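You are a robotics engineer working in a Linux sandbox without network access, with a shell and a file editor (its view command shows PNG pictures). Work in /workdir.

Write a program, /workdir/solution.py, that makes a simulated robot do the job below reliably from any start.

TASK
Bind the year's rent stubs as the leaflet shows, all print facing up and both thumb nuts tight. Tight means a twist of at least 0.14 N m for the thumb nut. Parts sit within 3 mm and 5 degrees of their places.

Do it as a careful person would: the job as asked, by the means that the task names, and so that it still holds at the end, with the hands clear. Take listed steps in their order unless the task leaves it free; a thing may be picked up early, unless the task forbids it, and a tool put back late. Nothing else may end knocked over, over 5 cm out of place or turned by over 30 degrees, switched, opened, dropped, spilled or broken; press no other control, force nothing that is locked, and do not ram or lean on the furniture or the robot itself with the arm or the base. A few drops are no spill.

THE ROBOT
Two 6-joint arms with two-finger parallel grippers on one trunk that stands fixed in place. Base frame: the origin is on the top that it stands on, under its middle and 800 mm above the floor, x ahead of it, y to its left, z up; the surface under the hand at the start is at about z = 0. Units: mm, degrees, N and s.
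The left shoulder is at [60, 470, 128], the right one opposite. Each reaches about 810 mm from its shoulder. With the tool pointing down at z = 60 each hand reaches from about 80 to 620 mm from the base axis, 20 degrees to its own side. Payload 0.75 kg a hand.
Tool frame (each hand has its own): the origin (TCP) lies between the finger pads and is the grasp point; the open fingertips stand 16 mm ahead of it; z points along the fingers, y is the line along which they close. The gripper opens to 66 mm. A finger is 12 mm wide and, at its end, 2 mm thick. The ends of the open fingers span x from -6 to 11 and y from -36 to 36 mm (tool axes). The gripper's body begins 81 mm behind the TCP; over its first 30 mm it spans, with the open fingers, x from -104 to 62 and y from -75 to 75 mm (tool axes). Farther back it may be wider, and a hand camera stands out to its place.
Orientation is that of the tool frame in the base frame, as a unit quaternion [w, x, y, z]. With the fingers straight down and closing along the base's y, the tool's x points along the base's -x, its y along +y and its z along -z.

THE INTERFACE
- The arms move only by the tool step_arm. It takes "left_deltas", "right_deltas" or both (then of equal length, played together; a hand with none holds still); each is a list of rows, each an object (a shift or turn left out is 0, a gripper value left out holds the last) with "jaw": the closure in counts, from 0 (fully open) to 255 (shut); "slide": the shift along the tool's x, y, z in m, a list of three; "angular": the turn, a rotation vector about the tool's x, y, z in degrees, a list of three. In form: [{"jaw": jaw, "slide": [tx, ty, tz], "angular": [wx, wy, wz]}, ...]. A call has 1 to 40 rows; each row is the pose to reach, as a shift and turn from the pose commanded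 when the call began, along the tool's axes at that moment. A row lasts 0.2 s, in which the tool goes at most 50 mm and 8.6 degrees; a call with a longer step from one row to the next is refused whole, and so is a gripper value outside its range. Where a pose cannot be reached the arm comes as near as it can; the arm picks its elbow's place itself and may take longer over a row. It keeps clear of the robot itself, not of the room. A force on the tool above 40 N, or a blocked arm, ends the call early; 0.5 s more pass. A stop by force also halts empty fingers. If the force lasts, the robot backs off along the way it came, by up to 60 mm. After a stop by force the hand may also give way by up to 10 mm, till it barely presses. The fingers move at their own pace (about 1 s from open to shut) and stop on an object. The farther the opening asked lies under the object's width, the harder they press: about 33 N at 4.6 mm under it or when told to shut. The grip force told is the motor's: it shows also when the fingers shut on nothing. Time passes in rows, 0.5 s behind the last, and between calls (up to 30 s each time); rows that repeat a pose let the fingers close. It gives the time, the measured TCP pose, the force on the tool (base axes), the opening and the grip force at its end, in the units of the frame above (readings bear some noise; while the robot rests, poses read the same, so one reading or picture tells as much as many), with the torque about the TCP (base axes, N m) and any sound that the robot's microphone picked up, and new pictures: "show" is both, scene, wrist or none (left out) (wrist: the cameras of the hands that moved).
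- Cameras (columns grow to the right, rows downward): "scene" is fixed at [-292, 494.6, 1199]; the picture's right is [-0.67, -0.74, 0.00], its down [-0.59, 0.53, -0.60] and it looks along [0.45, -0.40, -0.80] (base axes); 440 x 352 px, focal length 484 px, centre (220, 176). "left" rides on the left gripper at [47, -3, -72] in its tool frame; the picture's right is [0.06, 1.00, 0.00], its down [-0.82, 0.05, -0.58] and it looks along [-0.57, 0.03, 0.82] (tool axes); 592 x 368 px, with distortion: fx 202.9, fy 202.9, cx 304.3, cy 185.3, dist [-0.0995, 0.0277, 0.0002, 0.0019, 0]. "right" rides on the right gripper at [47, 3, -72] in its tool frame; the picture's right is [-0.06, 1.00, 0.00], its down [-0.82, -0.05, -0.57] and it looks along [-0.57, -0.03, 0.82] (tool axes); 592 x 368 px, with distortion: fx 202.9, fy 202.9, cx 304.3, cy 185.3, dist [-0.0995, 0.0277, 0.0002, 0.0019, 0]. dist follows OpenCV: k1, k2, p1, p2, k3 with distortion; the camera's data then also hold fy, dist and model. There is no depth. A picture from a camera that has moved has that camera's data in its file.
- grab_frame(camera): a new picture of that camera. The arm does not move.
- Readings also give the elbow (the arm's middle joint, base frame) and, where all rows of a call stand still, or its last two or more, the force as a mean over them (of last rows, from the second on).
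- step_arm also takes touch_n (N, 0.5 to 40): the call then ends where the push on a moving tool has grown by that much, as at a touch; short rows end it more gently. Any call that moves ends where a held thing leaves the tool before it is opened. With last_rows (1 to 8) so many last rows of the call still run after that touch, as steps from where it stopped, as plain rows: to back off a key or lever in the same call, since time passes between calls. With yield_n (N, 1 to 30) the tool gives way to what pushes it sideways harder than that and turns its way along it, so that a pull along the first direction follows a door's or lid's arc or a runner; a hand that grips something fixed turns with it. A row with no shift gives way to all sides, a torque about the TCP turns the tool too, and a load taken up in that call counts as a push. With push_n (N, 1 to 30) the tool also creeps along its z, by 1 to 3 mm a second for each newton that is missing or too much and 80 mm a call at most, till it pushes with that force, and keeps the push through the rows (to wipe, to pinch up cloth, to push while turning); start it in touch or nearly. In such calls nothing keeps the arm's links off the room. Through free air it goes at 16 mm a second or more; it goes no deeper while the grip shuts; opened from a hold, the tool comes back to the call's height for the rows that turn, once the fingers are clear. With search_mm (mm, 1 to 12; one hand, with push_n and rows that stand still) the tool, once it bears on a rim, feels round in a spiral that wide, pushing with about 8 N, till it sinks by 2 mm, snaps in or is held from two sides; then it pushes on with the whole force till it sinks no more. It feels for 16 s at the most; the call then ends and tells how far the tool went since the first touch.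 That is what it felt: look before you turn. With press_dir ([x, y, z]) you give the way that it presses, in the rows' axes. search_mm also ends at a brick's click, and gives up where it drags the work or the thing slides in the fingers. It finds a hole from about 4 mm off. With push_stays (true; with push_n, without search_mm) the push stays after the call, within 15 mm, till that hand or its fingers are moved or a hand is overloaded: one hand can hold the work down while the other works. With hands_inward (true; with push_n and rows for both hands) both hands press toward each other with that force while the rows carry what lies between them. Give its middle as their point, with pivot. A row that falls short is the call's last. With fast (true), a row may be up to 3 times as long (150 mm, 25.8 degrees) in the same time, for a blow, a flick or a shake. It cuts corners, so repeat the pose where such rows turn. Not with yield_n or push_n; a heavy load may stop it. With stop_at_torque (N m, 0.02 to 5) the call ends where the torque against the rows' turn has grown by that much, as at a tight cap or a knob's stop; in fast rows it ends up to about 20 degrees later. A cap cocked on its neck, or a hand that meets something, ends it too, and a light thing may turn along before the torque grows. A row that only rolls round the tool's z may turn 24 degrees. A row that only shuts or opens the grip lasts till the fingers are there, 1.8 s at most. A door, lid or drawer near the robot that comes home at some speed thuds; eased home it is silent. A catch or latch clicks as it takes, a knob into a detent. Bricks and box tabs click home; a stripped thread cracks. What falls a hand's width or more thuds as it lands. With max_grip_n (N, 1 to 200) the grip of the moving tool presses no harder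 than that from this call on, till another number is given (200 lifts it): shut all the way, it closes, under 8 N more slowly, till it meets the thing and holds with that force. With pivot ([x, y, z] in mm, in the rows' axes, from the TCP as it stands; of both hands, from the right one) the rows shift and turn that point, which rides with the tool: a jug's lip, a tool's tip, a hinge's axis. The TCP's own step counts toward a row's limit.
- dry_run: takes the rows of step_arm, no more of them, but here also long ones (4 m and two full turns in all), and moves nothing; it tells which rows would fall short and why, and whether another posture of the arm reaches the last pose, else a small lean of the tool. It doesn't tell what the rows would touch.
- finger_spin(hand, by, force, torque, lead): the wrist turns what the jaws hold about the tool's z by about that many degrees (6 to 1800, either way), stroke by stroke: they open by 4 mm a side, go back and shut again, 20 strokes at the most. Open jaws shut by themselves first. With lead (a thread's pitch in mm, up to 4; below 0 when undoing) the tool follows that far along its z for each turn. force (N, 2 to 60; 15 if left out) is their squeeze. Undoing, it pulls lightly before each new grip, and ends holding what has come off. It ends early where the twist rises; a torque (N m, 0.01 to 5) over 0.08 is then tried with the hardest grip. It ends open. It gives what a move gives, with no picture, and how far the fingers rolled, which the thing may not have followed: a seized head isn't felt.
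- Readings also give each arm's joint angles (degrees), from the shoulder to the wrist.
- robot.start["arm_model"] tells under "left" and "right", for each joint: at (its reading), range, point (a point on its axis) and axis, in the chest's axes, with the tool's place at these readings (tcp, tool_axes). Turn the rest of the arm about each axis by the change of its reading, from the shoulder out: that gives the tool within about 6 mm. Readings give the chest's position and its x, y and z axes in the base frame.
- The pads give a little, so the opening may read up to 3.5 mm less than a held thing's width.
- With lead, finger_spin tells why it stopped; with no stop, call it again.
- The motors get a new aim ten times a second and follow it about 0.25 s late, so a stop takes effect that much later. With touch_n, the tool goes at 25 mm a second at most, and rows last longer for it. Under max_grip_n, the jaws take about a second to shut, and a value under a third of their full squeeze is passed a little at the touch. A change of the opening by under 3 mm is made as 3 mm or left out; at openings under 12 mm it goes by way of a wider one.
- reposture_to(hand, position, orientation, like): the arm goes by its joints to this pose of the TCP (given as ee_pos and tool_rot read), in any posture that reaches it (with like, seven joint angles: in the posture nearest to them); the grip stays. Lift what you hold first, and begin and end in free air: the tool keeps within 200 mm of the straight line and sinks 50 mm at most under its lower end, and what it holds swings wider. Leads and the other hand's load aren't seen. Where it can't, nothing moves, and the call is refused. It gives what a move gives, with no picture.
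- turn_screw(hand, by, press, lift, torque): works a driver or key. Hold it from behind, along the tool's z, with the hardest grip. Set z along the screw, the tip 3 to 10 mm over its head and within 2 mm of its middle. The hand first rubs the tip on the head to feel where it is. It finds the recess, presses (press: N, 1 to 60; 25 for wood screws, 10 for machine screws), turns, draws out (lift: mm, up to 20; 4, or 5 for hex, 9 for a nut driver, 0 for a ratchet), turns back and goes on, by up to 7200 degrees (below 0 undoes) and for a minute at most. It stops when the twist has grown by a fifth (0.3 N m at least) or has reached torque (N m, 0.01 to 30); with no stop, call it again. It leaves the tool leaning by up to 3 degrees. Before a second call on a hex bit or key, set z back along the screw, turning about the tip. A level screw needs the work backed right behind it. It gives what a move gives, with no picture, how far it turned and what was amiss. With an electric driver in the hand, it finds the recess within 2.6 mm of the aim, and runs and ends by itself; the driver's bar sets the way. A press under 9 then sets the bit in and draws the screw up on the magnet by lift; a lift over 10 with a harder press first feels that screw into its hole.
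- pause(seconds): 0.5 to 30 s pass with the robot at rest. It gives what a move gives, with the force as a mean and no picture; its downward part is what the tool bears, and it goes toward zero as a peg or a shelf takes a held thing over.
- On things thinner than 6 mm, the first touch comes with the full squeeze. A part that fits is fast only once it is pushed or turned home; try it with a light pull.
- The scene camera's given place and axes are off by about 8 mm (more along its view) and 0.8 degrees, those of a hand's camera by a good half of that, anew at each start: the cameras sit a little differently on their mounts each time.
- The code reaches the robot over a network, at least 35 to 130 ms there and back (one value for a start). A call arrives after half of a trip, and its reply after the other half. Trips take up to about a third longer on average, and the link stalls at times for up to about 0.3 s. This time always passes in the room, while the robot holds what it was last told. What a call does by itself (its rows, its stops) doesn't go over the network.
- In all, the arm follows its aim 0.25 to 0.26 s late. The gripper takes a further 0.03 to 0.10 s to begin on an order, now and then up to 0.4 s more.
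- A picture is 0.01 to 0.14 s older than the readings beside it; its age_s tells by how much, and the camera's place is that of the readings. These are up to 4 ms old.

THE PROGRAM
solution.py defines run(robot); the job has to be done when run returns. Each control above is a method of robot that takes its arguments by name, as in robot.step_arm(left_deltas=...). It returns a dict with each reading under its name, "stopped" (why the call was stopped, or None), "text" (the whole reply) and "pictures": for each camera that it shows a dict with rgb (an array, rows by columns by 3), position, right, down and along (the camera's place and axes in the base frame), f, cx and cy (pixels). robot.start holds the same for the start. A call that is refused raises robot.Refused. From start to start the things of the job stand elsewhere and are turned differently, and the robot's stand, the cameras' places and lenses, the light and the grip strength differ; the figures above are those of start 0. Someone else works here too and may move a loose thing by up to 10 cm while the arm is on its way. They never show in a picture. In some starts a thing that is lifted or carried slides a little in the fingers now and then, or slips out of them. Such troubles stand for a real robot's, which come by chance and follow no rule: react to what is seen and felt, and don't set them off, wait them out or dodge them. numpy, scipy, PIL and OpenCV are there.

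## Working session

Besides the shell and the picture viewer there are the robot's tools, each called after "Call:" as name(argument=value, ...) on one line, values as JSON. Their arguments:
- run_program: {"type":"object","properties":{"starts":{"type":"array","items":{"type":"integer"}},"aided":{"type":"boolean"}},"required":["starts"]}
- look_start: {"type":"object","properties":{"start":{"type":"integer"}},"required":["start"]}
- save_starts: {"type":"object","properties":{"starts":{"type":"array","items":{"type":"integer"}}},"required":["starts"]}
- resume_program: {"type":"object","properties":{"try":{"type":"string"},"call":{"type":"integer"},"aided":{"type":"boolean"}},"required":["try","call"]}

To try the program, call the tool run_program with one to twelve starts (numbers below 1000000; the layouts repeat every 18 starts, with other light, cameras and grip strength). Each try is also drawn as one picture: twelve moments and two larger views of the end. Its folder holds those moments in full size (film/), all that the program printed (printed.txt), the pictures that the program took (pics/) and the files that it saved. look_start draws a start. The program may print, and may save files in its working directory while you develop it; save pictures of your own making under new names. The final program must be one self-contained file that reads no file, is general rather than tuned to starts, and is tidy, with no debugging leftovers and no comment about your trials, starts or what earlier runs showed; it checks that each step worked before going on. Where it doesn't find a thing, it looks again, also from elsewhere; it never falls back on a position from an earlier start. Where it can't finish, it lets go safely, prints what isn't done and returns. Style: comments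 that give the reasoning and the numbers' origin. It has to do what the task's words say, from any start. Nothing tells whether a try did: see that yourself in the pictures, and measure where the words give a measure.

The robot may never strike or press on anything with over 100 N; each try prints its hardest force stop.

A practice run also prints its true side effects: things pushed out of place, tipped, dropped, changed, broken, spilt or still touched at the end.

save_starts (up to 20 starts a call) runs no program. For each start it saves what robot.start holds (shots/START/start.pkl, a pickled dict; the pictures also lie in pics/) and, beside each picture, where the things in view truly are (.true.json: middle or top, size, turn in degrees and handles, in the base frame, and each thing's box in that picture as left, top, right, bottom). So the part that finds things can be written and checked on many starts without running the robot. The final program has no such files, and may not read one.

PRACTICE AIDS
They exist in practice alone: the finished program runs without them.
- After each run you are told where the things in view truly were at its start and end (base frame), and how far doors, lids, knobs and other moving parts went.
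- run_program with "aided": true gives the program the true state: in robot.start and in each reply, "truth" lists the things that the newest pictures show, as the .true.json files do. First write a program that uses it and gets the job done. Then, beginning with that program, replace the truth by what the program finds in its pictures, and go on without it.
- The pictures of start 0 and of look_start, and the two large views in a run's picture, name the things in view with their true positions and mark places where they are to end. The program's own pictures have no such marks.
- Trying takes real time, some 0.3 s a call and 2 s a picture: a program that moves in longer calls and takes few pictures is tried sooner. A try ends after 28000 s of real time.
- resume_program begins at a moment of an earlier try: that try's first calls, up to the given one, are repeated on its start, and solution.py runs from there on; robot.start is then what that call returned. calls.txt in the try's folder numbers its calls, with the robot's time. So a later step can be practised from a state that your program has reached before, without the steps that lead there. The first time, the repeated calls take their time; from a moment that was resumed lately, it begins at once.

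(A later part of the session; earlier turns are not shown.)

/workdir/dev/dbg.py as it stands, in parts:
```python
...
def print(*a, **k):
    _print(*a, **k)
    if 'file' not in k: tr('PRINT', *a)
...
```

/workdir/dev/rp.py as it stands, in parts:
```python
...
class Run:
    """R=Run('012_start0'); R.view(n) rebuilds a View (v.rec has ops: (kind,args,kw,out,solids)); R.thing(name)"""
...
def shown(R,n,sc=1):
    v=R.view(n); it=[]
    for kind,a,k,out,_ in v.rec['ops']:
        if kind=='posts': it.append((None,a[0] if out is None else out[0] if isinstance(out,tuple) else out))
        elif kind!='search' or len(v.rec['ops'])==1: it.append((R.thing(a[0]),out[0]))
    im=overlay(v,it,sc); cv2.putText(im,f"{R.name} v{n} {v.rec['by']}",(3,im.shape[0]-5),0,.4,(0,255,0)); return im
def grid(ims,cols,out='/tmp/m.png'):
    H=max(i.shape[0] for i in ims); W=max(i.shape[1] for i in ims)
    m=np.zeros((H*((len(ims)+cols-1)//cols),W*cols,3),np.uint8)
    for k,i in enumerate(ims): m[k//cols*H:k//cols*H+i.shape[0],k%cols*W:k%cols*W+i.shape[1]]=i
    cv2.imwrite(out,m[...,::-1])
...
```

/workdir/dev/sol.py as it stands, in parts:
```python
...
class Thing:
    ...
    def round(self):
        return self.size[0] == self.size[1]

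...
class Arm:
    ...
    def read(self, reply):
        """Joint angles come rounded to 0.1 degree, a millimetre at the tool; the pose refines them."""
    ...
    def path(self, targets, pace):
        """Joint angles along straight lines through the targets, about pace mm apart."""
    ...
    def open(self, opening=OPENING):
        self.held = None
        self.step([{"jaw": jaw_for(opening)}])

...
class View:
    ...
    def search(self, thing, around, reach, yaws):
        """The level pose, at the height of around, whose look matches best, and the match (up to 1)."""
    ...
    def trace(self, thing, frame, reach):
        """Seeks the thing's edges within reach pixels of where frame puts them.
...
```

```bash
cd /workdir && cat src/d_vision.py; cat dev/dbg.py; cat dev/ed.py
```

```text
# ------------------------------------------------------------------- seeing

def classify(rgb, light):
    """The colour name of each pixel. Ratios of the channels don't change in shadow.

    Typical (log R/G, log B/G): wood (0.19, -0.27), paper and steel (0.02, -0.04), pink (0.42, 0.07),
    maroon (0.55, 0.04), yellow (0.09, -0.7), brass (0.28, -1.15), green (-0.31, -0.33), blue
    (-0.25, 0.22). The limits lie between them. Maroon is also less than half as bright as pink.
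    """
    red, green, blue = np.moveaxis(np.log(rgb + np.float32(2)), -1, 0)
    a, b = red - green, blue - green
    burnt = rgb[..., 0] > 243       # in bright light red burns out first; blue still tells wood and pink from paper
    colours = np.full(a.shape, WOOD, np.int8)
    colours[(a - b < 0.21) & (abs(a) < 0.15) & (b < 0.15) & ~(burnt & (b < -0.13))] = GREY
    reddish = (a + 0.9 * b > 0.25) & (a > 0.2) | burnt & (a > 0.07) & (b > 0)
    colours[reddish] = PINK
    colours[reddish & (green - np.log(light) < 3 * (a - 0.49) - 0.55)] = MAROON
    yellowish = (b + 1.3 * a < -0.25) & (b < -0.35) & (a > -0.1)
    colours[yellowish] = YELLOW
    colours[yellowish & (a - 0.2 * b > 0.37)] = BRASS
    colours[(a < -0.12) & (b < -0.12)] = GREEN
    colours[(a < -0.1) & (b > 0.1)] = BLUE
    return colours


NEAR, WIDE = (7, 4, 2), (14, 7, 4, 2)       # pixels within which a fit seeks edges, round by round


def square(cell, half):
    return np.meshgrid(*[cell * np.arange(-half, half + 1)] * 2)


class View:
    """A hand camera's picture with the place that it was taken from."""

    def __init__(self, arm, shot):
        self.arm, self.q, self.width = arm, arm.q, arm.width
        self.focal = np.array([shot["f"], shot["fy"]])
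        self.centre = np.array([shot["cx"], shot["cy"]])
        self.distortion = shot["dist"]
        # The upper third of the picture is free of the fingers and mostly shows wood. In a camera's
        # first picture, from high above the desk, that tells its colour cast.
        wood = shot["rgb"][:len(shot["rgb"]) // 3:4, ::4].reshape(-1, 3) + 2.0
        if arm.balance is None:
            arm.balance = np.exp((0.19, 0, -0.27)) / np.median((wood / wood[:, 1:2])[wood[:, 0] < 252], axis=0)
        self.rgb = np.ascontiguousarray((shot["rgb"] * arm.balance).round().clip(0, 255), np.uint8)
        self.light = np.percentile(wood[:, 1], 60)
        self.place()

    def place(self):
        self.tool = self.arm.true_chain(self.q)[0]
        self.camera = self.tool @ self.arm.mount
        # Each finger is a wedge; these five planes enclose its outline in the pictures.
        wedge = np.array([(0, -1, 0, 0), (0, 1, 0.7, -16), (1, 0.2, 0.36, -16), (-1, 0, 0.15, -7),
                          (0, 0, 1, -FINGERTIP - 2)])
        self.solids = [wedge * (1, s, 1, 1) @ inv(self.tool @ pose((0, s * self.width / 2, 0))) for s in (1, -1)]

    def pixels(self, points):
        ray = carry(inv(self.camera), points)
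        depth = np.maximum(ray[..., 2], 1)
        x, y = np.clip(ray[..., 0] / depth, -3, 3), np.clip(ray[..., 1] / depth, -3, 3)
        k1, k2, p1, p2, _ = self.distortion
        r2 = x * x + y * y
        gain = 1 + k1 * r2 + k2 * r2 * r2 + 2 * p1 * y + 2 * p2 * x
        return np.stack([x * gain + p2 * r2, y * gain + p1 * r2], -1) * self.focal + self.centre

    def sees(self, points):
        """Which points lie in the picture with none of the known solids in the way."""
        pixels, eye = self.pixels(points), self.camera[:3, 3]
        seen = ((pixels > 3) & (pixels < np.array(self.rgb.shape[1::-1]) - 4)).all(-1)
        for solid in self.solids:
            slope = (points - eye) @ solid[:, :3].T + 1e-9
            cut = -(solid[:, :3] @ eye + solid[:, 3]) / slope
            seen &= np.where(slope < 0, cut, 0).max(-1).clip(0) >= np.where(slope > 0, cut, 1).min(-1).clip(None, 1)
        return seen

    def sample(self, pixels):
        grid = pixels.reshape(len(pixels), -1, 2).astype(np.float32)
        values = cv2.remap(self.rgb, grid, None, cv2.INTER_LINEAR, borderMode=cv2.BORDER_REPLICATE)
        return values.reshape(pixels.shape[:-1] + (3,)).astype(np.float32)

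    def search(self, thing, around, reach, yaws):
        """The level pose, at the height of around, whose look matches best, and the match (up to 1)."""
        cell = 2.0
        half = int((norm(thing.size[:2]) / 2 + 18) / cell)
        x, y = square(cell, half + int(reach / cell))
        ground = np.stack([x, y, 0 * x], -1) + around
        colours = classify(cv2.GaussianBlur(self.sample(self.pixels(ground)), (3, 3), 0.6), self.light)
        seen = self.sees(ground)
        names = sorted({WOOD, thing.colour} | ({GREY} if thing.labels else set()))
        if thing.colour == BRASS:
            colours[colours == YELLOW] = BRASS
        if thing.labels or thing.side:      # any other colour may be the ground that it lies on
            colours[~np.isin(colours, names)] = WOOD
        signs = np.stack([np.where(colours == name, 1, -1) * seen for name in names], -1).astype(np.float32)
        x, y = square(cell, half)
        best = (None, -1)
        for yaw in yaws:
            cos, sin = np.cos(np.radians(yaw)), np.sin(np.radians(yaw))
            look = thing.colours_at(cos * x + sin * y, cos * y - sin * x)
            shares = np.stack([(look == name) / (look == name).sum() for name in names], -1)
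            # Each colour counts for where it belongs and against where another does.
            weights = (len(names) * shares - shares.sum(-1, keepdims=True)) / (2 * len(names) * (len(names) - 1))
            _, match, _, at = cv2.minMaxLoc(cv2.matchTemplate(signs, weights.astype(np.float32), cv2.TM_CCORR))
            if match > best[1]:
                best = (level(*ground[at[1] + half, at[0] + half], yaw), match)
        return best

    def trace(self, thing, frame, reach):
        """Seeks the thing's edges within reach pixels of where frame puts them.

        Gives the points of the thing that should show, where each was found (NaN if not) and the
        edge's normal in the picture.
        """
        points, normals = thing.edges(carry(inv(frame), self.camera[:3, 3]))
        seen = self.sees(carry(frame, points))
        points, normals = points[seen], normals[seen]
        if not len(points):
            return points, points[:, :2], points[:, :2]
        at = self.pixels(carry(frame, points))
        along = unit(self.pixels(carry(frame, points + np.cross((0, 0, 0.1), normals))) - at)
        across = along[:, ::-1] * (-1, 1)
        steps = np.arange(-reach - 4, reach + 4.1, 0.5)
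        profile = self.sample(at[:, None, None] + steps[:, None, None] * across[:, None, None]
                              + np.arange(-1.5, 2)[:, None] * along[:, None, None]).mean(2)
        inside = np.isin(classify(profile, self.light), thing.hues)
        windows = np.lib.stride_tricks.sliding_window_view(inside, 17, axis=1)
        score = windows[..., 3:8].mean(-1) - windows[..., 9:14].mean(-1) - 0.1 * abs(steps[8:-8]) / reach
        first = score.argmax(1)
        # The blur mixes the two colours in proportion to light, not to pixel values. The outer
        # colour's own direction is left out, so that a shadow on it doesn't shift the edge.
        light = (profile[np.arange(len(at))[:, None], first[:, None] + np.arange(17)] / 255) ** 2.2
        inner, outer = light[:, 1:4].mean(1), unit(light[:, -4:-1].mean(1))
        key = inner - outer * (inner * outer).sum(1, keepdims=True)
        share = (light[:, 3:-3] * key[:, None]).sum(2) / ((inner * key).sum(1, keepdims=True) + 1e-9)
        offset = steps[first + 8] + (share.clip(-0.2, 1.2).sum(1) - 5.5) / 2
        offset[score.max(1) < 0.6] = np.nan
        return points, at + offset[:, None] * across, across

    def fit(self, thing, guess, spread, reaches=NEAR):
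        """The pose near guess that puts the thing's edges on the picture's, and the share of them found.

        spread is how far guess may be off: mm along, and degrees about, the thing's own axes.
        """
        change, spread, share = np.zeros(6), np.array(spread, float), 0
        for reach in reaches:
            points, found, across = self.trace(thing, guess @ pose(change[:3], change[3:]), reach)
            good = np.isfinite(found[:, 0])
            if good.sum() < 10:
                return guess, 0

            def misses(c):
                at = self.pixels(carry(guess @ pose(c[:3], c[3:]), points[good]))
                return ((at - found[good]) * across[good]).sum(1)
            for _ in range(4):
                miss = misses(change)
                slopes = np.transpose([(misses(change + d) - miss) / 0.01 for d in 0.01 * np.eye(6)])
                weighted = slopes.T / (1 + (miss / (0.3 * reach)) ** 2)
                change = change - np.linalg.solve(weighted @ slopes + np.diag(spread ** -2),
                                                  weighted @ miss + change / spread ** 2)
            share = (abs(misses(change)) < 1).sum() / len(points)
        return guess @ pose(change[:3], change[3:]), share

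    def tip(self, around, reach):
        """Where a post's tip shows in the level plane through around, and how clearly (up to 1)."""
        cell, half, eye = 0.25, 44, self.camera[:3, 3]
        x, y = square(cell, half + int(reach / cell))
        plane = np.stack([x, y, 0 * x], -1) + around
        red, green, blue = np.moveaxis(np.log(self.sample(self.pixels(plane)) + 2), -1, 0)
        grey = (1 - np.hypot(red - green, blue - green) / 0.4).clip(0, 0.85) * self.sees(plane)
        # Seen from the eye, the thread's cross-sections cover a row of discs in that plane.
        depths = np.arange(12)[:, None, None]
        shrink = depths / (eye[2] - around[2] + depths)
        x, y = square(cell, half)
        away = (np.hypot(x - shrink * (eye - around)[0], y - shrink * (eye - around)[1])
                - (1 - shrink) * np.minimum(1.5 + depths, 2.5))
        rim = away.min(0) * np.exp(-away.min(0) ** 2 / 2) * (away.argmin(0) < len(depths) - 1)
        weights = rim.clip(None, 0) / rim.clip(None, 0).sum() - rim.clip(0) / rim.clip(0).sum()
        _, contrast, _, at = cv2.minMaxLoc(cv2.matchTemplate(grey, weights.astype(np.float32), cv2.TM_CCORR))
        found = plane[at[1] + half, at[0] + half]
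        # Where a finger cuts the post off, it would seem to end there.
        return found, contrast * self.sees(found + np.array([(3, 0, 0), (-3, 0, 0), (0, 3, 0), (0, -3, 0)])).all()

    def posts(self, frame, reach):
        """The binder's pose by its two tips; None unless both show clearly."""
        tips, contrasts = zip(*[self.tip(tip, reach) for tip in carry(frame, TIPS)])
        # The farther tip is seen at a slant that blurs where it ends, so it only gives the direction.
        near, line = norm(tips - self.camera[:3, 3], axis=1).argmin(), tips[1] - tips[0]
        found = level(*tips[near], np.degrees(np.arctan2(line[1], line[0]))) @ pose(-TIPS[near])
        return found if min(contrasts) > 0.12 and -7 < norm(line) - 2 * POST_X < 3 else None

    def patch(self, frame, rect):
        """x, y and colour of the points of a rectangle in that frame, as far as they show."""
        x, y = np.mgrid[rect[0]:rect[1]:1.5, rect[2]:rect[3]:1.5]
        points = carry(frame, np.stack([x, y, 0 * x], -1))
        seen = self.sees(points)
        return x[seen], y[seen], classify(self.sample(self.pixels(points)), self.light)[seen]

    def likeness(self, thing, frame):
        """How much of the thing's colour, or of its labels if that is less, shows where frame puts it."""
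        x, y, colours = self.patch(frame, np.add(thing.outline, (3, -3, 3, -3)))
        coloured, shows = thing.colours_at(x, y) == thing.colour, np.isin(colours, thing.hues)
        return min([hits.mean() for hits in (shows[coloured], ~shows[~coloured]) if len(hits) > 30], default=0)

    def share(self, hues, frame, x, y, length, width):
        """How much of a place in that frame has these colours."""
        _, _, colours = self.patch(frame, (x - length / 2, x + length / 2, y - width / 2, y + width / 2))
        return np.isin(colours, hues).sum() / max(len(colours), 1)

    def clutter(self, frame, *place):
        """How much of it isn't bare wood."""
        return self.share(range(GREY, BLUE + 1), frame, *place)

    def tab_shows(self, card, frame):
        return self.share(card.colour, frame, np.mean(card.tab[:2]), np.mean(card.tab[2:]), 5, 8)

    def right_way_round(self, card, frame):
        """frame, or frame turned end for end: whichever has the card's colour at the tab and not at the holes."""
        return max((frame, frame @ HALF_TURN), key=lambda at: 2 * self.tab_shows(card, at)
                   - sum(self.share(card.colour, at, x, y, 3.1, 3.1) for x, y, _ in card.holes))

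    def sits(self, part, seat):
        """Whether a part shows near its seat, print up. Beside the posts it would stand out over the stack's edge."""
        for shift in product((0, -2, 2, -4, 4), repeat=2):
            at, edge = seat @ pose((*shift, 0)), -part.size[1] / 2
            overhang = max(self.share((part.colour, *part.mirrors), at, x, edge - 8, 12, 4) for x in (-49, 49))
            if overhang < 0.4 and self.likeness(part, at) > 0.75 and (not part.tab or self.tab_shows(part, at) > 0.5):
                return True
        return False

    def lies_flat(self, part, seat):
        """Whether a part has come all the way down the posts: any higher, it would look larger."""
        frame, share = self.fit(replace(part, strict=True), seat, (3, 3, 3, 0.5, 2, 2))
        return share > 0.6 and (carry(frame, part.holes) - carry(seat, part.holes))[:, 2].max() < 3.5

    def nut_rests(self, around):
        """For each of NUT_RESTS, how well outline and bore match a nut near there, and the ray to its head."""
        eye, cell, half = self.camera[:3, 3], 0.5, 32
        ray = unit(around - eye)
        right = unit(np.cross(self.camera[:3, 1], ray))
        plane = np.array([right, np.cross(ray, right)])     # square to the line of sight
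        points = around + np.stack(square(cell, 2 * half), -1) @ plane
        _, green, blue = np.moveaxis(np.log(self.sample(self.pixels(points)) + 2), -1, 0)
        brass = ((green - blue - 0.4) / 0.6).clip(0, 1)     # 0 on wood, 1 on brass
        pits = np.tanh(cv2.morphologyEx(green, cv2.MORPH_BLACKHAT, np.ones((15, 15))) / 0.4)
        matches, rays = [], []
        for tilt, yaw in NUT_RESTS:
            axes = (level(0, 0, 0, yaw) @ pose(turn=(0, -tilt, 0)))[:3, :3]

            def outline(*cylinders):
                """Weights that give the contrast across their outline."""
                shape = np.zeros((2 * half + 1,) * 2, np.float32)
                for radius, *ends in cylinders:
                    rims = np.concatenate([radius * CIRCLE + (0, 0, z) for z in ends]) @ axes.T @ plane.T
                    cv2.fillConvexPoly(shape, cv2.convexHull(np.int32(16 * (rims / cell + half))), 1, shift=4)
                shape -= cv2.GaussianBlur(shape, None, 3)
                return shape / shape.clip(0).sum()
            # Whether the bore opens in the head or in the collar is all that tells up from down.
            facing = float(-axes[:, 2] @ ray)
            bore = (2.6, NUT_HEAD[1] if facing > 0 else NUT_COLLAR[2])
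            weights = np.dstack([outline(NUT_HEAD, NUT_COLLAR), abs(facing) / 2 * outline(bore)])
            _, match, _, at = cv2.minMaxLoc(cv2.matchTemplate(np.dstack([brass, pits]), weights, cv2.TM_CCORR))
            matches.append(match - 0.1 * abs(facing))       # a bore that should show and doesn't counts against it
            rays.append(unit(points[at[1] + half, at[0] + half] - eye))
        return np.array(matches), np.array(rays)


def nut_rest(views, head):
    """A nut's tilt, a level frame in its head with x toward the collar, and the match; head is a first guess."""
    for _ in range(2):      # the first round finds its distance, and so its size in the pictures
        found = [view.nut_rests(head) for view in views]
        matches = np.mean([matches for matches, _ in found], axis=0)
        across = [np.eye(3) - np.outer(*rays[[matches.argmax()] * 2]) for _, rays in found]
        head = np.linalg.solve(sum(across), sum(one @ view.camera[:3, 3] for one, view in zip(across, views)))
    tilt, yaw = NUT_RESTS[matches.argmax()]
    return tilt, level(*head, yaw), matches.max()


def calibrate(arms, sightings):
    """Finds the arms' faults and the things' places that explain all sightings together.

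    A sighting is a view, a thing, points of that thing and the pixels where they showed.
    """
    things = list(dict.fromkeys(thing for _, thing, _, _ in sightings))
    views = list(dict.fromkeys(view for view, _, _, _ in sightings))
    count = len(arms) * len(FAULT_SPREAD)

    def misses(values):
        for arm, faults in zip(arms, values[:count].reshape(len(arms), -1)):
            arm.faults = faults * FAULT_SPREAD
        for thing, (x, y, yaw) in zip(things, values[count:].reshape(-1, 3)):
            thing.pose = level(x, y, thing.top, yaw)
        for view in views:
            view.place()
        errors = np.concatenate([(view.pixels(carry(thing.pose, points)) - pixels).ravel()
                                 for view, thing, points, pixels in sightings]) / 0.5
        # Beyond a pixel an error counts ever less: the thing may have been moved meanwhile.
        return np.r_[errors / (1 + errors ** 2 / 4) ** 0.3, values[:count]]

    start = np.r_[np.concatenate([arm.faults / FAULT_SPREAD for arm in arms]),
                  np.ravel([(*thing.pose[:2, 3], yaw_of(thing.pose)) for thing in things])]
    return np.median(abs(misses(least_squares(misses, start, x_scale="jac", ftol=1e-3, max_nfev=25).x))) * 0.5



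# ======================= development only =======================
import pickle, time, traceback, sys, os, glob
np.set_printoptions(precision=2, suppress=True, linewidth=200)
cv2.setNumThreads(1)
LOG = []; VIEWS = []; STATES = {}; NOW = [0.0]; JOB = []
TR = open('trace.txt', 'w')
def tr(*a): print('%4d %6.1f' % (len(LOG) - 1, NOW[0]), *a, file=TR, flush=True)
def p6(T): return np.r_[T[:3, 3], turn_of(T)]
def _pack(rep):
    rep = dict(rep)
    rep['pictures'] = {k: dict(v, rgb=None) for k, v in (rep.get('pictures') or {}).items()}
    return rep
class Spy:
    def __init__(s, robot):
        NOW[0] = robot.start['time_s']; s.r = robot; s.start = robot.start; s.Refused = robot.Refused; LOG.append(('start', {}, _pack(robot.start)))
    def __getattr__(s, name):
        def f(**kw):
            rep = getattr(s.r, name)(**kw); LOG.append((name, kw, _pack(rep))); NOW[0] = rep.get('time_s', NOW[0])
            if name != 'grab_frame':
                extra = [l for l in rep['text'].split('\n') if l.strip() and not l.startswith(('left_', 'right_', 'chest', 'time')) and 'allow a turn' not in l and 'stops so far' not in l]
                if extra or rep['stopped']: tr('TEXT', name, ' | '.join(extra))
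            return rep
        return f
def _wrap(cls, name, after, before=None):
    old = getattr(cls, name)
    def new(self, *a, **k):
        if before: before(self, *a, **k)
        out = old(self, *a, **k); after(out, self, *a, **k); return out
    setattr(cls, name, new)
def _view(out, v, arm, shot):
    v.rec = dict(n=len(VIEWS), call=len(LOG) - 1, arm=arm.name, q=v.q, width=v.width, faults=arm.faults.copy(), ops=[], by=sys._getframe(3).f_code.co_name + '<' + sys._getframe(4).f_code.co_name,
                 held=arm.held and arm.held.name, grip=None if arm.grip is None else arm.grip.copy(), stack=len(JOB[0].stack), back=JOB[0].back.pose,
                 shot=dict(shot, rgb=None))
    os.makedirs('v', exist_ok=True); cv2.imwrite('v/%03d.png' % len(VIEWS), v.rgb[..., ::-1]); VIEWS.append(v.rec)
_wrap(View, '__init__', _view)
def _op(kind):
    def f(out, v, *a, **k):
        args = [x.name if isinstance(x, Thing) else x for x in a]
        v.rec['ops'].append((kind, args, k, out, v.solids[2:]))
        if sys._getframe(2).f_code.co_name in ('sight', 'spot') or kind == 'fit' and len(v.rec['ops']) == 2 and v.rec['ops'][0][0] == 'fit' and norm(gap(v.rec['ops'][0][3][0], out[0])) < .5: return
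        if kind == 'search': tr('v%d search' % v.rec['n'], args[0], p6(out[0])[[0, 1, 5]], 'match %.2f' % out[1])
        elif kind == 'fit': tr('v%d fit' % v.rec['n'], args[0], 'z %.1f' % out[0][2, 3], 'd', p6(inv(a[1]) @ out[0]), 'share %.2f' % out[1])
        else: tr('v%d' % v.rec['n'], kind, None if out is None else p6(inv(a[0]) @ out)[[0, 1, 5]], np.round([v.tip(t, a[1])[1] for t in carry(a[0], TIPS)], 2))
    return f
_wrap(Job, 'spot', lambda out, job, v, t: tr('SPOT', 'v%d' % v.rec['n'], t.name, out, t.pose[:3, 3], 'yaw %.0f' % yaw_of(t.pose), 'tilt', np.degrees(t.pose[2, :2]).round(), 'share %.2f' % max([o[3][1] for o in v.rec['ops'] if o[0] == 'fit'], default=0)))
for _n in ('search', 'fit', 'posts', 'bores'):
    if hasattr(View, _n): _wrap(View, _n, _op(_n))
def _move(out, arm, *t, **k):
    tr('   move', arm.name[0], t[-1][:3, 3].round(0), 'err', gap(t[-1], arm.tool), 'F', LOG[-1][2].get(arm.name + '_force'), 'w', arm.width, '' if out else 'STOPPED')
    LOG[-1][2]['dbg'] = dict(arm=arm.name, want=arm.joints_for(t[-1], arm.q), q=arm.q, aim=arm.aim, lead=arm.lead.copy())
_wrap(Arm, 'move', _move)
_wrap(Arm, 'shut', lambda out, arm, *f: tr('   shut', arm.width, LOG[-1][2][arm.name + '_finger_force']))
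_wrap(Arm, 'roll', lambda out, arm, q, a: tr('   roll %.0f -> %.1f twist %.2f push %.1f w %.1f' % (a, arm.q[5], arm.twist, arm.push, arm.width), arm.tool[:3, 3], '' if out else 'STOPPED'))
_wrap(Job, 'stroke', lambda out, job, arm, nut, tw: tr('STROKE', out, np.array(tw[-6:]), 'fric %.3f' % np.mean(arm.idle)))
_wrap(Job, 'confirm', lambda out, job, arm, part: tr('INPLACE', part.name, int(out)))
_nut_rest = nut_rest
def nut_rest(views, around):
    out = _nut_rest(views, around)
    for v in views: v.rec['nut'] = around
    tr('REST v%d' % views[0].rec['n'], out[0], p6(out[1])[[0, 1, 2, 5]], 'from', around, '%.2f' % out[2])
    t = [e[2]['truth'] for e in LOG if e[2].get('truth')]
    if t: tr('TRUTH', [(x['centre'], x.get('tilt')) for x in t[-1] if 'nut' in x['name']])
    return out
def _stage(name):
    def before(job, *a, **k):
        tr('==', name, [getattr(x, 'name', x) for x in a if not isinstance(x, (np.ndarray, View))])
        if name in ('add', 'fetch_binder', 'run_down', 'tighten'):
            robots = [arm.robot for arm in job.arms]
            STATES[NOW[0]] = (name, len(LOG) - 1, pickle.dumps(([{k: v for k, v in arm.__dict__.items() if k not in ('robot', 'held', 'pair')} for arm in job.arms],
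                [t.pose for t in [job.back] + job.parts], len(job.stack), {k: v for k, v in job.__dict__.items() if k not in ('arms', 'back', 'parts', 'stack', 'bar', 'nuts', 'bound_bar') and not callable(v)})))
    _wrap(Job, name, lambda *a, **k: None, before)
for _n in ('survey', 'fetch_binder', 'add', 'take', 'draw_out', 'thread', 'find', 'tighten', 'hold_down', 'push_along', 'shift', 'put_back', 'give_up', 'sight_in', 'right_up'):
    if hasattr(Job, _n): _stage(_n)
_wrap(Job, '__init__', lambda out, job, r: None, lambda job, r: JOB.append(job))
_print = print
def print(*a, **k):
    _print(*a, **k)
    if 'file' not in k: tr('PRINT', *a)
def _restore(job, robot):
    """on resume: finds the earlier run by its robot time and loads the job's state"""
    t = robot.start['time_s']
    for key, (name, call, blob, start) in RESUME.items():
        if abs(key[0] - t) < 3 and np.allclose(key[1], robot.start['left_ee_pos'] + robot.start['right_ee_pos'], atol=3): break
    else: raise SystemError('no state for %s' % t)
    arms, poses, n, rest = pickle.loads(blob)
    for arm, d in zip(job.arms, arms): arm.balance = np.ones(3); arm.__dict__.update(d); arm.read(robot.start)
    for th, p in zip([job.back] + job.parts, poses): th.pose = p
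    job.stack = ([job.back] + job.parts)[:n]; job.__dict__.update(rest)
    job.survey = lambda: None
    if name != 'fetch_binder':
        def once(): del job.fetch_binder
        job.fetch_binder = once
    if job.corrections: job.sight_in = lambda *a: None
    if name == 'fasten':
        for a in job.arms: a.aim_known = False; a.lead = LEAD.copy()
    add = job.add; job.add = lambda part: part in job.stack or add(part)
_run = run
def run(robot):
    spy = Spy(robot)
    if robot.start['time_s'] > 1:
        spy.start = min(RESUME.items(), key=lambda kv: abs(kv[0][0] - robot.start['time_s']))[1][3]; LOG[0] = ('start', {}, spy.start)
        _wrap(Job, '__init__', lambda out, job, r: _restore(job, robot))
    try:
        _run(spy)
    finally:
        pickle.dump((LOG, VIEWS, STATES), open('log.pkl', 'wb')); print('cpu %.0f' % time.process_time())
_wrap(Job, 'rub_down', lambda out, job, arm, part: tr('== rub%d' % out))
_wrap(Job, 'sunk', lambda out, job, arm: tr('SUNK', arm.held.name, round(out, 1)))
_wrap(Job, 'choose', lambda out, job, arm, t, v, n: tr('CHOICE', None if out[0] is None else (p6(inv(t.pose) @ out[0] @ DOWN), out[1])))
def sub(path, old, new):
    s=open('/workdir/'+path).read()
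    assert s.count(old)==1,(s.count(old),old[:60])
    open('/workdir/'+path,'w').write(s.replace(old,new))
def between(path, a, b, new):
    """replaces from a up to (not including) b; b None = end"""
    s=open('/workdir/'+path).read()
    assert s.count(a)==1,(s.count(a),a)
    i=s.index(a); j=len(s) if b is None else s.index(b,i+1)
    open('/workdir/'+path,'w').write(s[:i]+new+s[j:])
A,B,C,D,E='src/a_head.py','src/b_things.py','src/c_arm.py','src/d_vision.py','src/e_job.py'
```

```bash
cd /workdir && cat dev/t.sh dev/sum.py dev/rp.py; ls; ls runs | tail -12
```

```text
#!/bin/bash
# t.sh RUN from to [grep -v pattern]: trace lines, compact
awk -v a=$2 -v b=$3 '$1>=a && $1<=b {$2=""; print}' /workdir/runs/$1/trace.txt | grep -Ev "${4:-ZZZ}" | sed -E 's/([0-9]\.[0-9])[0-9]+([] ])/\1\2/g; s/\. / /g; s/\[ /[/g; s/ \]/]/g; s/\.\]/]/g' | cut -c1-150
import sys,re,glob
for f in sorted(glob.glob('/workdir/runs/%s*/trace.txt'%sys.argv[1])):
    out=[]
    for l in open(f):
        n=l.split()[0]
        if '== add' in l: w=re.findall(r"'(.*)'",l)[0].split(); out.append('\n ' * 0+' |'+w[0][:2]+w[-1][:2]+'@'+n)
        elif 'SUNK' in l:
            s=float(l.split()[-1]); out.append('x' if s<.7 else '.' if s<=4 else '+')
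        elif 'left the tool' in l: out.append(' DROP@'+n)
        elif 'TEXT' in l and 'thud' not in l: out.append(' T@'+n)
        elif 'INPLACE' in l and float(l.split()[-1])<.88: out.append(' ip'+l.split()[-1])
        elif 'STROKE' in l: out.append('S' if 'True' in l else 's')
        elif '==' in l and not re.search('== (take|thread|survey|hold_down)',l): out.append(' '+l.split()[3][:5]+('@'+n if 'tigh' in l else ''))
        elif 'PRINT' in l and 'cpu' not in l: out.append(' >>'+l[18:60].strip())
    print(f.split('/')[3],re.sub(r'(.{4,}?)\1{2,}',lambda m:'(%s)*%d'%(m.group(1),len(m.group(0))//len(m.group(1))),''.join(out)))
import sys,pickle,time; sys.path.insert(0,'/workdir/dev')
import numpy as np, cv2
import sol
from sol import *
np.set_printoptions(precision=2, suppress=True, linewidth=200)
def p6(T): return np.r_[T[:3, 3], turn_of(T)]
class Run:
    """R=Run('012_start0'); R.view(n) rebuilds a View (v.rec has ops: (kind,args,kw,out,solids)); R.thing(name)"""
    def __init__(s,run):
        s.name=run; s.dir=f'/workdir/runs/{run}'; s.L,s.V,s.S=pickle.load(open(s.dir+'/log.pkl','rb')); s.start=s.L[0][2]
        s.job=Job(s)
    def thing(s,name):
        if name=='leaflet': return LeafletFoot("leaflet", GREY, (420, 8, 0), 135.0, 0)
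        if 'nut' in name: return s.job.nuts[0]
        return [t for t in [s.job.back]+s.job.parts if t.name==name][0]
    def view(s,n,solids=False):
        r=s.V[n]; arm=[a for a in s.job.arms if a.name==r['arm']][0]
        arm.q,arm.width=r['q'],r['width']; arm.balance=np.ones(3); arm.faults=r['faults'] if r['faults'].any() else [x for x in s.V if x['arm']==r['arm']][-1]['faults']
        v=View(arm,dict(r['shot'],rgb=cv2.imread(s.dir+'/v/%03d.png'%n)[...,::-1])); v.rec=r
        if solids and r['ops']: v.solids+=r['ops'][-1][4]
        return v
def px(u,sc): return tuple(((np.array(u)+.5)*sc-.5).round().astype(int).tolist())
def overlay(view,items=None,sc=2,reach=2):
    im=cv2.resize(view.rgb,None,fx=sc,fy=sc,interpolation=cv2.INTER_CUBIC)
    for thing,frame in items:
        if thing is None:
            for u in view.pixels(carry(frame,TIPS)): cv2.drawMarker(im,px(u,sc),(0,255,0),cv2.MARKER_CROSS,5)
            continue
        pts,found,_=view.trace(thing,frame,reach)
        for u,f in zip(view.pixels(carry(frame,pts)),found):
            cv2.circle(im,px(u,sc),int(sc>1),(0,255,255),-1)
            if np.isfinite(f[0]): cv2.circle(im,px(f,sc),int(sc>1),(255,0,0),-1)
    return im
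def shown(R,n,sc=1):
    v=R.view(n); it=[]
    for kind,a,k,out,_ in v.rec['ops']:
        if kind=='posts': it.append((None,a[0] if out is None else out[0] if isinstance(out,tuple) else out))
        elif kind!='search' or len(v.rec['ops'])==1: it.append((R.thing(a[0]),out[0]))
    im=overlay(v,it,sc); cv2.putText(im,f"{R.name} v{n} {v.rec['by']}",(3,im.shape[0]-5),0,.4,(0,255,0)); return im
def grid(ims,cols,out='/tmp/m.png'):
    H=max(i.shape[0] for i in ims); W=max(i.shape[1] for i in ims)
    m=np.zeros((H*((len(ims)+cols-1)//cols),W*cols,3),np.uint8)
    for k,i in enumerate(ims): m[k//cols*H:k//cols*H+i.shape[0],k%cols*W:k%cols*W+i.shape[1]]=i
    cv2.imwrite(out,m[...,::-1])
PAL=np.array([(150,120,80),(255,255,255),(255,130,180),(110,0,30),(255,255,0),(255,130,0),(0,200,0),(0,80,255)],np.uint8)
if __name__=='__main__':   # rp.py run cols scale n n n
    R=Run(sys.argv[1]); grid([shown(R,int(n),float(sys.argv[3])) for n in sys.argv[4:]],int(sys.argv[2]))
def tipcrops(v,G,reach,sc=6,h=22):
    ims=[]
    for t in carry(G,TIPS):
        p,c=v.tip(t,reach); u=v.pixels(t); o=np.round(u).astype(int)-h
        im=cv2.getRectSubPix(v.rgb,(2*h+1,2*h+1),tuple((o+h).astype(float))); im=cv2.resize(im,None,fx=sc,fy=sc,interpolation=cv2.INTER_CUBIC)
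        cv2.drawMarker(im,px(u-o,sc),(0,255,255),cv2.MARKER_CROSS,5)
        a=np.radians(np.arange(0,360,15)); pts=np.concatenate([p+np.c_[r*np.cos(a),r*np.sin(a),0*a-d] for r,d in ((1.5,0),(2.5,1),(2.5,14))])
        cv2.polylines(im,[cv2.convexHull(np.array([px(q-o,sc) for q in v.pixels(pts)]))],True,(0,255,0),1)
        cv2.putText(im,'v%d %.2f'%(v.rec['n'],c),(2,12),0,.45,(255,255,0)); ims.append(im)
    return ims
def both(run,n,box=(0,368,120,470)):
    v=Run(run).view(n); a,b,c,d=box
    return [v.rgb[a:b,c:d],PAL[classify(v.rgb.astype(np.float32),v.light)][a:b,c:d]]
def at(run,c,over=False,box=(0,300,150,450),sc=1):
    R=Run(run); n=[n for n,x in enumerate(R.V) if x['call']>=c][0]; a,b,d,e=np.array(box)*sc
    im=(shown(R,n,sc) if over else cv2.resize(R.view(n).rgb,None,fx=sc,fy=sc))[a:b,d:e].copy(); cv2.putText(im,f'{run[4:]} v{n} c{R.V[n]["call"]}',(3,b-a-5),0,.45,(0,255,0)); return im
__pycache__
dev
mk.sh
pics
runs
shots
solution.py
src
start0
039_start25
040_start25
041_start19
041_start25
042_start27
042_start31
042_start32
042_start36
042_start44
042_start48
042_start51
042_start53
```

```bash
cd /workdir && python dev/sum.py 042; grep -n "add \['clamp" runs/042_start44/trace.txt
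```

```text
042_start27  fetch sight sight |pibl@67 shift+ |pidi@99.+ |yebl@125.+ |yedi@151.+ |grbl@174 draw_ shift.+ |grdi@210 draw_ shift.+ |blbl@249+ |bldi@271.+ |coco@292.+ |clba@313 find.+ |rinu@337 find+ |lenu@359 find.+ tight@383ssssssS tight@464ssssssS tight@541S >>The stubs are bound and both thumb nuts ar
042_start31  fetch sight sight |pibl@67 shiftx.+ |pidi@110+ |yebl@132+ |yedi@156.+ |grbl@179. |grdi@202.+ |blbl@226.+ |bldi@251.+ |coco@274.+ |clba@297 find.+ |rinu@322 find.+ |lenu@348 find.+ tight@370ssssssS tight@446ssssssS tight@521S >>The stubs are bound and both thumb nuts ar
042_start32  fetch sight sight |pibl@67 shift.+ |pidi@101+ |yebl@124.+ |yedi@152+ |grbl@174 draw_ shift.+ |grdi@211 draw_ shift.+ |blbl@247+ |bldi@270+ |coco@289.+ rub1 |clba@319 find.+ rub1 |rinu@352 find...+ |lenu@384 findx..+ tight@426ssssssS tight@505sssssssS tight@584 DROP@643S >>The stubs are bound and both thumb nuts ar
042_start36  fetch sight sight |pibl@67 shift.+ |pidi@101.+ |yebl@125.+ |yedi@150.+ |grbl@175+ |grdi@197+ |blbl@217+ |bldi@240.+ |coco@263.+ |clba@285 find.+ |rinu@311 find.+ |lenu@336 find.+ tight@361ssssssS tight@440sssssssS tight@523S >>The stubs are bound and both thumb nuts ar
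042_start44  fetch sight sight |pibl@67 shift+ |pidi@104+ |yebl@132.+ |yedi@160+ |grbl@184 draw_ shift+ |grdi@222+ |blbl@242x.+ |bldi@274+ |coco@293.+ |clba@318 findxxxxxx put_b findxxx put_b findxx.+ |rinu@477 find+ |lenu@500 find.+ tight@524ssssssS tight@600sssssssS tight@686S >>The stubs are bound and both thumb nuts ar
042_start48  fetch sight sight |pibl@67 shift+ |pidi@103.+ |yebl@128+ |yedi@151+ |grbl@174+ |grdi@200.+ |blbl@222+ |bldi@244+ |coco@264x.+ |clba@292 find.+ |rinu@318 find.+ |lenu@341 find.+ tight@368ssssssS tight@449sssssssS tight@534 DROP@550S >>The stubs are bound and both thumb nuts ar
042_start51  fetch sight sight |pibl@68 shift.+ |pidi@115+ |yebl@138.+ |yedi@170.+ |grbl@195 DROP@206 ip0 find.+ |grdi@243 draw_ shift.+ |blbl@282.+ |bldi@306 DROP@317 |coco@323.+ |clba@346 find+ |rinu@373 find.+ |lenu@397 find.+ tight@421ssssssS tight@499sssssssS tight@579S >>The stubs are bound and both thumb nuts ar
042_start53  fetch sight sight |pibl@73 shiftx+ |pidi@122+ |yebl@144+ |yedi@169+ |grbl@191 draw_ shift.+ |grdi@230+ |blbl@250+ |bldi@273. rub1 |coco@301.+ |clba@328 find.+ rub1 |rinu@363 find...+ |lenu@394 find.+ tight@421ssssssS tight@501sssssssS tight@584S >>The stubs are bound and both thumb nuts ar
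354: 318  513.1 == add ['clamp bar']
```

```bash
cd /workdir && dev/t.sh 042_start44 318 385 "search|move" | cut -c1-120; dev/t.sh 042_start44 440 477 "search|move" | cut -c1-120
```

```text
318  == add ['clamp bar']
318  == take ['left', 'clamp bar']
318  == find ['left', 'clamp bar']
330  SPOT v83 clamp bar True [115.7 277.4 19.4] yaw -76 tilt [0 -0] share 1.00
330  CHOICE (array([0 , -0 , 8.5, 0 , -0 , 0]), array([0., 0., 0]))
334  shut 13.2 18.4
336  v84 fit clamp bar z 50.8 d [-0.3 0.3 -0.6 0.1 -0.9 0.5] share 0.89
336  == thread ['left', 'clamp bar', <itertools.cycle object at 0x7f5e9d2b2500>]
338  v85 fit clamp bar z 101.9 d [-0.9 -0.0 -0.7 -0.0 -1.6 0.6] share 0.65
338  v85 posts [-0.1 -0.3 0.2] [0.7 0.6]
344  v86 fit clamp bar z 79.8 d [0.7 0.2 2.0 -0.0 2.4 -0.6] share 0.91
344  SUNK clamp bar -2.6
347  v87 fit clamp bar z 105.7 d [-0.4 -0.1 -1.6 0.1 -1.7 0.4] share 0.65
347  v87 posts [1.9 -0.5 0.2] [0.7 0.6]
352  v88 fit clamp bar z 77.6 d [0.4 0.1 1.6 0.0 1.7 -0.5] share 0.90
352  SUNK clamp bar 0.2
355  v89 fit clamp bar z 102.5 d [-0.2 -0.0 -1.2 0.1 -1.1 0.2] share 0.65
355  v89 posts [2.8 -0.2 0.3] [0.7 0.6]
360  v90 fit clamp bar z 79.7 d [0.1 -0.0 0.8 0.2 -0.6 -0.3] share 0.85
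360  SUNK clamp bar -1.3
363  v91 fit clamp bar z 105.5 d [-1.1 -0.2 -1.7 0.1 -2.8 0.7] share 0.63
363  v91 posts [4.4 -0.1 0.2] [0.7 0.6]
368  v92 fit clamp bar z 79.2 d [1.0 0.2 2.1 0 -1.3 -0.6] share 0.85
368  SUNK clamp bar -1.1
371  v93 fit clamp bar z 103.8 d [-0.9 -0.2 -2.0 0.2 -2.5 0.7] share 0.65
371  v93 fit clamp bar z 103.3 d [-1.1 -0.3 -2.5 0.3 -3.1 0.9] share 0.65
371  v93 posts [0.9 -0.2 0.4] [0.7 0.6]
378  v94 fit clamp bar z 79.4 d [0.8 0.1 2.0 -0.3 -1.0 -0.7] share 0.88
378  SUNK clamp bar -1.4
381  v95 fit clamp bar z 101.5 d [-0.0 0.0 -1.3 0.2 -1.6 0.5] share 0.56
381  v95 fit clamp bar z 100.6 d [2.6 -0.1 -2.7 0.2 -0.7 0.5] share 0.64
381  v95 posts [2.0 -1.6 0.2] [0.7 0.6]
441  v110 fit clamp bar z 50.0 d [0.0 0.3 -1.5 0.3 -1.3 0.7] share 0.95
441  == thread ['left', 'clamp bar', <itertools.cycle object at 0x7f5e9d2b2500>]
443  v111 fit clamp bar z 100.6 d [0.3 -0.1 -1.6 0.1 -1.5 0.4] share 0.72
443  v111 fit clamp bar z 101.0 d [0.6 -0.1 -1.2 0.1 -0.9 0.4] share 0.67
443  v111 posts [2.4 -0.5 0.2] [0.7 0.6]
450  v112 fit clamp bar z 79.8 d [-0.5 0.3 3 -0.0 0.4 -0.5] share 0.77
450  SUNK clamp bar -0.8
453  v113 fit clamp bar z 101.0 d [-0.8 -0.1 -1.0 0.0 -1.6 0.4] share 0.64
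453  v113 posts [2.2 0.2 0.3] [0.6 0.6]
459  v114 fit clamp bar z 77.3 d [0.9 0.0 1.5 -0.1 2.0 -0.5] share 0.88
459  SUNK clamp bar 0.6
462  v115 fit clamp bar z 101.4 d [-0.6 -0.0 -0.7 0.1 -1.3 0.3] share 0.62
462  v115 fit clamp bar z 101.0 d [-0.8 -0.1 -1.2 0.1 -1.8 0.5] share 0.61
462  v115 posts [3.0 -0.4 0.6] [0.7 0.6]
469  v116 fit clamp bar z 74.9 d [0.6 0 0.8 -0.1 1.4 -0.4] share 0.87
469  SUNK clamp bar 2.8
471  v117 fit clamp bar z 71.2 d [0.0 -0.0 0.0 -0.0 0.3 -0.0] share 0.86
471  SUNK clamp bar 7.5
476  v118 fit clamp bar z 64.5 d [-0.8 0.1 1.1 0.0 -0.7 0.3] share 0.99
476  INPLACE clamp bar 1
477  == add ['right thumb nut']
477  == take ['left', 'right thumb nut']
477  == find ['left', 'right thumb nut']
```

```bash
cd /workdir && cat > /tmp/a.py <<'E'
import sys; sys.path.insert(0,'dev')
from rp import *
R=Run('042_start44')
ims=[shown(R,n,2)[60:700,380:860] for n in (84,85,86)]
grid(ims,3)
E
python /tmp/a.py
```

```text
(no output)
```

View /tmp/m.png

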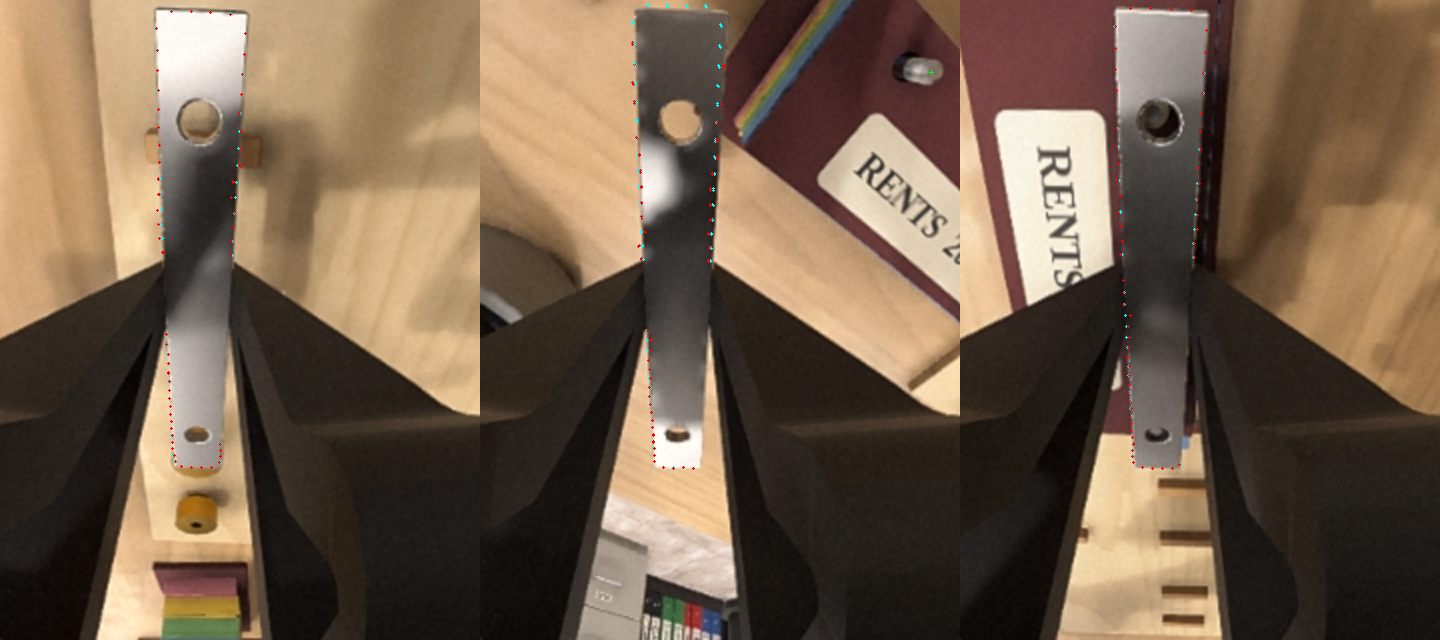

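```bash
cd /workdir && cat > /tmp/a.py <<'E'
import sys,glob,pickle,os; sys.path.insert(0,'dev')
import numpy as np
from sol import *
for d in sorted(glob.glob('runs/0[34]*')):
    if not os.path.exists(d+'/log.pkl'): continue
    try: L,V,S=pickle.load(open(d+'/log.pkl','rb'))
    except Exception as e: continue
    out=[]
    for v in V:
        if v['held']=='clamp bar':
            s=[o[3][1] for o in v['ops'] if o[0]=='fit' and o[1][0]=='clamp bar']
            if s: out.append(('L' if any(o[0]=='posts' for o in v['ops']) else '')+'%d'%(100*max(s)))
    if out: print(d[5:],' '.join(out[:12]))
E
python /tmp/a.py
```

```text
031_start1 90 L57 87 L62 88 L60 90 L63 86 85
031_start2 98 L58 92 86
031_start3 94 L58 90 88 L52 90 L65 90 L62 87
031_start5 95 L60 89 84 84 L85 L82 88 L78 L51 91 87
031_start6 84 L55 87 85 91 L53 66 L54 70 L62 67
031_start9 97 L66 95 94
032_start10 85 83 L86 89 84
032_start11 92 90 L69 84 92
032_start7 94 92 L75 92 90
032_start8 90 91 L71 79 L74 82 79 L79 87 95 L81 86
037_start18 96 L66 92 L67 92 95
037_start28 82 L76 84 86
037_start30 78 97 L76 86 L90 78 81
037_start33 83 L68 81
037_start34 85 L64 85 79
037_start35 78 L69 88 L55 91 87
039_start101 95 L68 78 84
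039_start112 98 L65 83 87
039_start19 86 L63 84 80
039_start20 95 L52 85 L47 91 79
039_start21 78 L63 88 90
039_start23 95 L63 90 93
039_start24 98 L63 95 98 L62 98 93 L62 93 95 L64 95
041_start19 87 L58 83 84 84
041_start25 85 L71 90 96 88
042_start27 92 L76 95 91
042_start31 91 L76 80 84
042_start32 84 L78 90 90
042_start36 88 L68 84 86
042_start44 89 L64 91 L67 89 L64 88 L62 86 L64 87 L64
042_start48 94 L89 95 95
042_start51 90 L67 82
042_start53 88 L61 83 77
```

```bash
cd /workdir && dev/t.sh 042_start32 560 700 "search|move|fit|posts" | cut -c1-140
```

```text
561  shut 20.9 19.7
562  roll -60 -> 60.6 twist 0.0 push 0.0 w 20.9 [210.9 25.1 85.6]
563  roll 50 -> -49.5 twist 0.0 push 0.1 w 20.9 [210.5 24.9 85.6]
564  roll 160 -> -159.5 twist 0.0 push -1.1 w 20.8 [210.5 25.0 85.6]
565  STROKE False [0.0 0 0 -0.0 -0.0 -0.0] fric 0.087
566  roll -165 -> 164.6 twist -0.0 push -3.3 w 39.8 [210.9 26.0 92.4]
569  shut 21.0 20.4
570  roll -55 -> 55.5 twist 0.1 push -2.4 w 21.0 [209.9 25.3 85.1]
571  roll 31 -> -29.9 twist 0.1 push -2.2 w 21.0 [210.5 25.6 85.5]
572  roll 100 -> -98.6 twist 0.1 push 0.5 w 21.1 [210.9 25.5 85.3]
573  roll 161 -> -160.1 twist 0.2 push -5.4 w 19.6 [211.4 24.9 85.1]
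574  STROKE False [-0.0 -0.0 0.0 0.0 0.0 0.1] fric 0.087
575  roll -165 -> 164.6 twist -0.0 push -2.9 w 40.6 [211.2 26.2 92.2]
578  shut 20.2 20.3
579  roll -124 -> 124.4 twist 0.2 push -4.0 w 19.6 [210.6 25.9 84.2]
580  roll -104 -> 104.4 twist 0.2 push -4.4 w 19.6 [211.1 25.7 84]
581  STROKE True [0.0 0.0 0.0 0.1 0.1 0.2] fric 0.087
584  == tighten ['right thumb nut', 0.1]
584  == hold_down ['left']
593  roll -165 -> -164.5 twist -0.0 push 2.4 w 40.6 [223.3 -52.8 103.3]
597  shut 20.9 20.0
598  roll -145 -> -145.7 twist 0.1 push -0.3 w 21.1 [221.7 -56.4 84.3]
599  roll -125 -> -125.6 twist 0.1 push -0.3 w 19.8 [222.0 -56.8 84.3]
600  roll -105 -> -106.2 twist 0.2 push -2.9 w 19.7 [221.7 -57.3 84.1]
605  == hold_down ['left']
614  roll -165 -> -164.3 twist -0.0 push 1.3 w 39.8 [219.8 -54.0 103.2]
619  shut 20.3 20.6
620  roll -145 -> -146.3 twist 0.2 push 0.9 w 19.7 [218.5 -57.4 84.9]
621  roll -125 -> -126.1 twist 0.2 push 0.1 w 19.8 [217.1 -57.7 84.9]
626  == hold_down ['left']
636  roll -165 -> -164.5 twist -0.0 push 0.4 w 40.6 [211.7 -54.8 102.2]
640  shut 20.2 20.0
641  roll -145 -> -145.4 twist 0.0 push -0.8 w 20.0 [211.3 -57.4 83.2]
642  roll -125 -> -125.8 twist 0.2 push -1.8 w 18.4 [211.5 -58.2 83.0]
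643  TEXT step_arm stopped in row 2 (right hand): the held thing left the tool; the commanded pose is now the measured one
651  == hold_down ['left']
661  roll -165 -> -164.2 twist -0.0 push 1.8 w 40.0 [200.0 -56.3 101.5]
665  shut 19.6 19.7
666  roll -145 -> -146.3 twist 0.3 push -3.9 w 19.9 [196.9 -59.8 85.9]
667  STROKE True [0.1 0.1 0.1 0 0.1 0.2] fric 0.088
670  PRINT The stubs are bound and both thumb nuts are tight.
670  PRINT cpu 40
```

```bash
cd /workdir && cat > /tmp/a.py <<'E'
import glob,re
for f in sorted(glob.glob('runs/0[34]*/trace.txt')):
    if f<'runs/037': continue
    T=open(f).read().split('== tighten')[1:]
    if len(T)<3: continue
    fr=[float(re.findall(r'fric (\S+)',t)[-1]) if 'fric' in t else 0 for t in T]
    def seq(t,f,n):
        o=[]
        for l in t.split('\n'):
            m=re.search(r'roll (\S+) -> \S+ twist (\S+)',l)
            if m: o.append('|' if m.group(1)=='-165' else '%d'%round(100*(float(m.group(2))-f)))
            elif 'hold_down' in l: o.append('H')
        return ' '.join(o[-n:])
    g=re.findall(r'shut \S+ (\S+)',T[0])[-1]
    print(f[5:17],g,' R:',seq(T[0],fr[0],6),' L:',seq(T[1],fr[1],6),' R2:',seq(T[2],fr[0],30))
E
python /tmp/a.py
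```

```text
037_start18/ 32.9  R: 5 10 19 14 17 19  L: 0 4 18 13 18 25  R2: H | 14 22
037_start28/ 33.4  R: | 4 10 18 17 21  L: 11 16 | 16 12 22  R2: H | 20 14 19
037_start30/ 27.9  R: 4 | 1 4 14 25  L: 14 11 18 | 18 23  R2: H | 12 19 19
037_start34/ 32.7  R: 1 15 15 16 19 19  L: 8 13 | 15 20 22  R2: H | 15 18 19
037_start35/ 33.3  R: 2 5 18 15 16 24  L: 3 13 12 | 14 24  R2: H | 24 24
039_start101 24.4  R: | -2 10 17 16 22  L: 15 9 18 | 9 18  R2: H | -8 16 14 18 H | -10 22
039_start112 32.8  R: 10 17 15 15 | 24  L: 13 17 17 | 18 23  R2: H | -7 16 22
039_start19/ 33.1  R: 3 | 7 7 23 16  L: 0 | 3 7 18 21  R2: H | 20 23
039_start20/ 25.8  R: 16 17 16 | 3 19  L: 9 9 19 | 12 19  R2: H | 21 23
039_start21/ 32.7  R: 0 11 14 16 18 19  L: 12 16 11 19 16 19  R2: H | 14 24
039_start23/ 32.9  R: 4 | 1 9 16 22  L: 3 14 16 19 | 18  R2: H | 15 24
039_start24/ 23.5  R: 4 10 14 10 18 20  L: 1 | 3 8 19 18  R2: H | 3 20 19
042_start27/ 33.0  R: 15 16 16 16 16 21  L: | -3 6 11 17 20  R2: H | 20 21
042_start31/ 32.9  R: -2 | 5 15 17 22  L: | 3 15 16 19 20  R2: H | 13 20 22
042_start32/ 19.6  R: 13 12 11 17 18 20  L: 7 8 11 | 17 20  R2: H | 6 10 17 H | 15 18 H | 0 11 H | 21
042_start36/ 33.1  R: 4 9 15 18 16 18  L: 15 15 15 14 | 23  R2: H | H | 19 19
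042_start44/ 33.2  R: 4 10 13 14 18 19  L: 10 20 17 | 16 24  R2: H | 22 19
042_start48/ 32.6  R: 5 10 19 13 14 19  L: 13 16 16 18 | 20  R2: H | 14 11 12 H | 17 21
042_start51/ 25.5  R: 1 12 16 13 14 21  L: 11 16 18 | 18 19  R2: H | 20 20
042_start53/ 21.3  R: -2 6 13 14 20 18  L: 17 17 11 15 16 20  R2: H | 10 12 15 16 21
```

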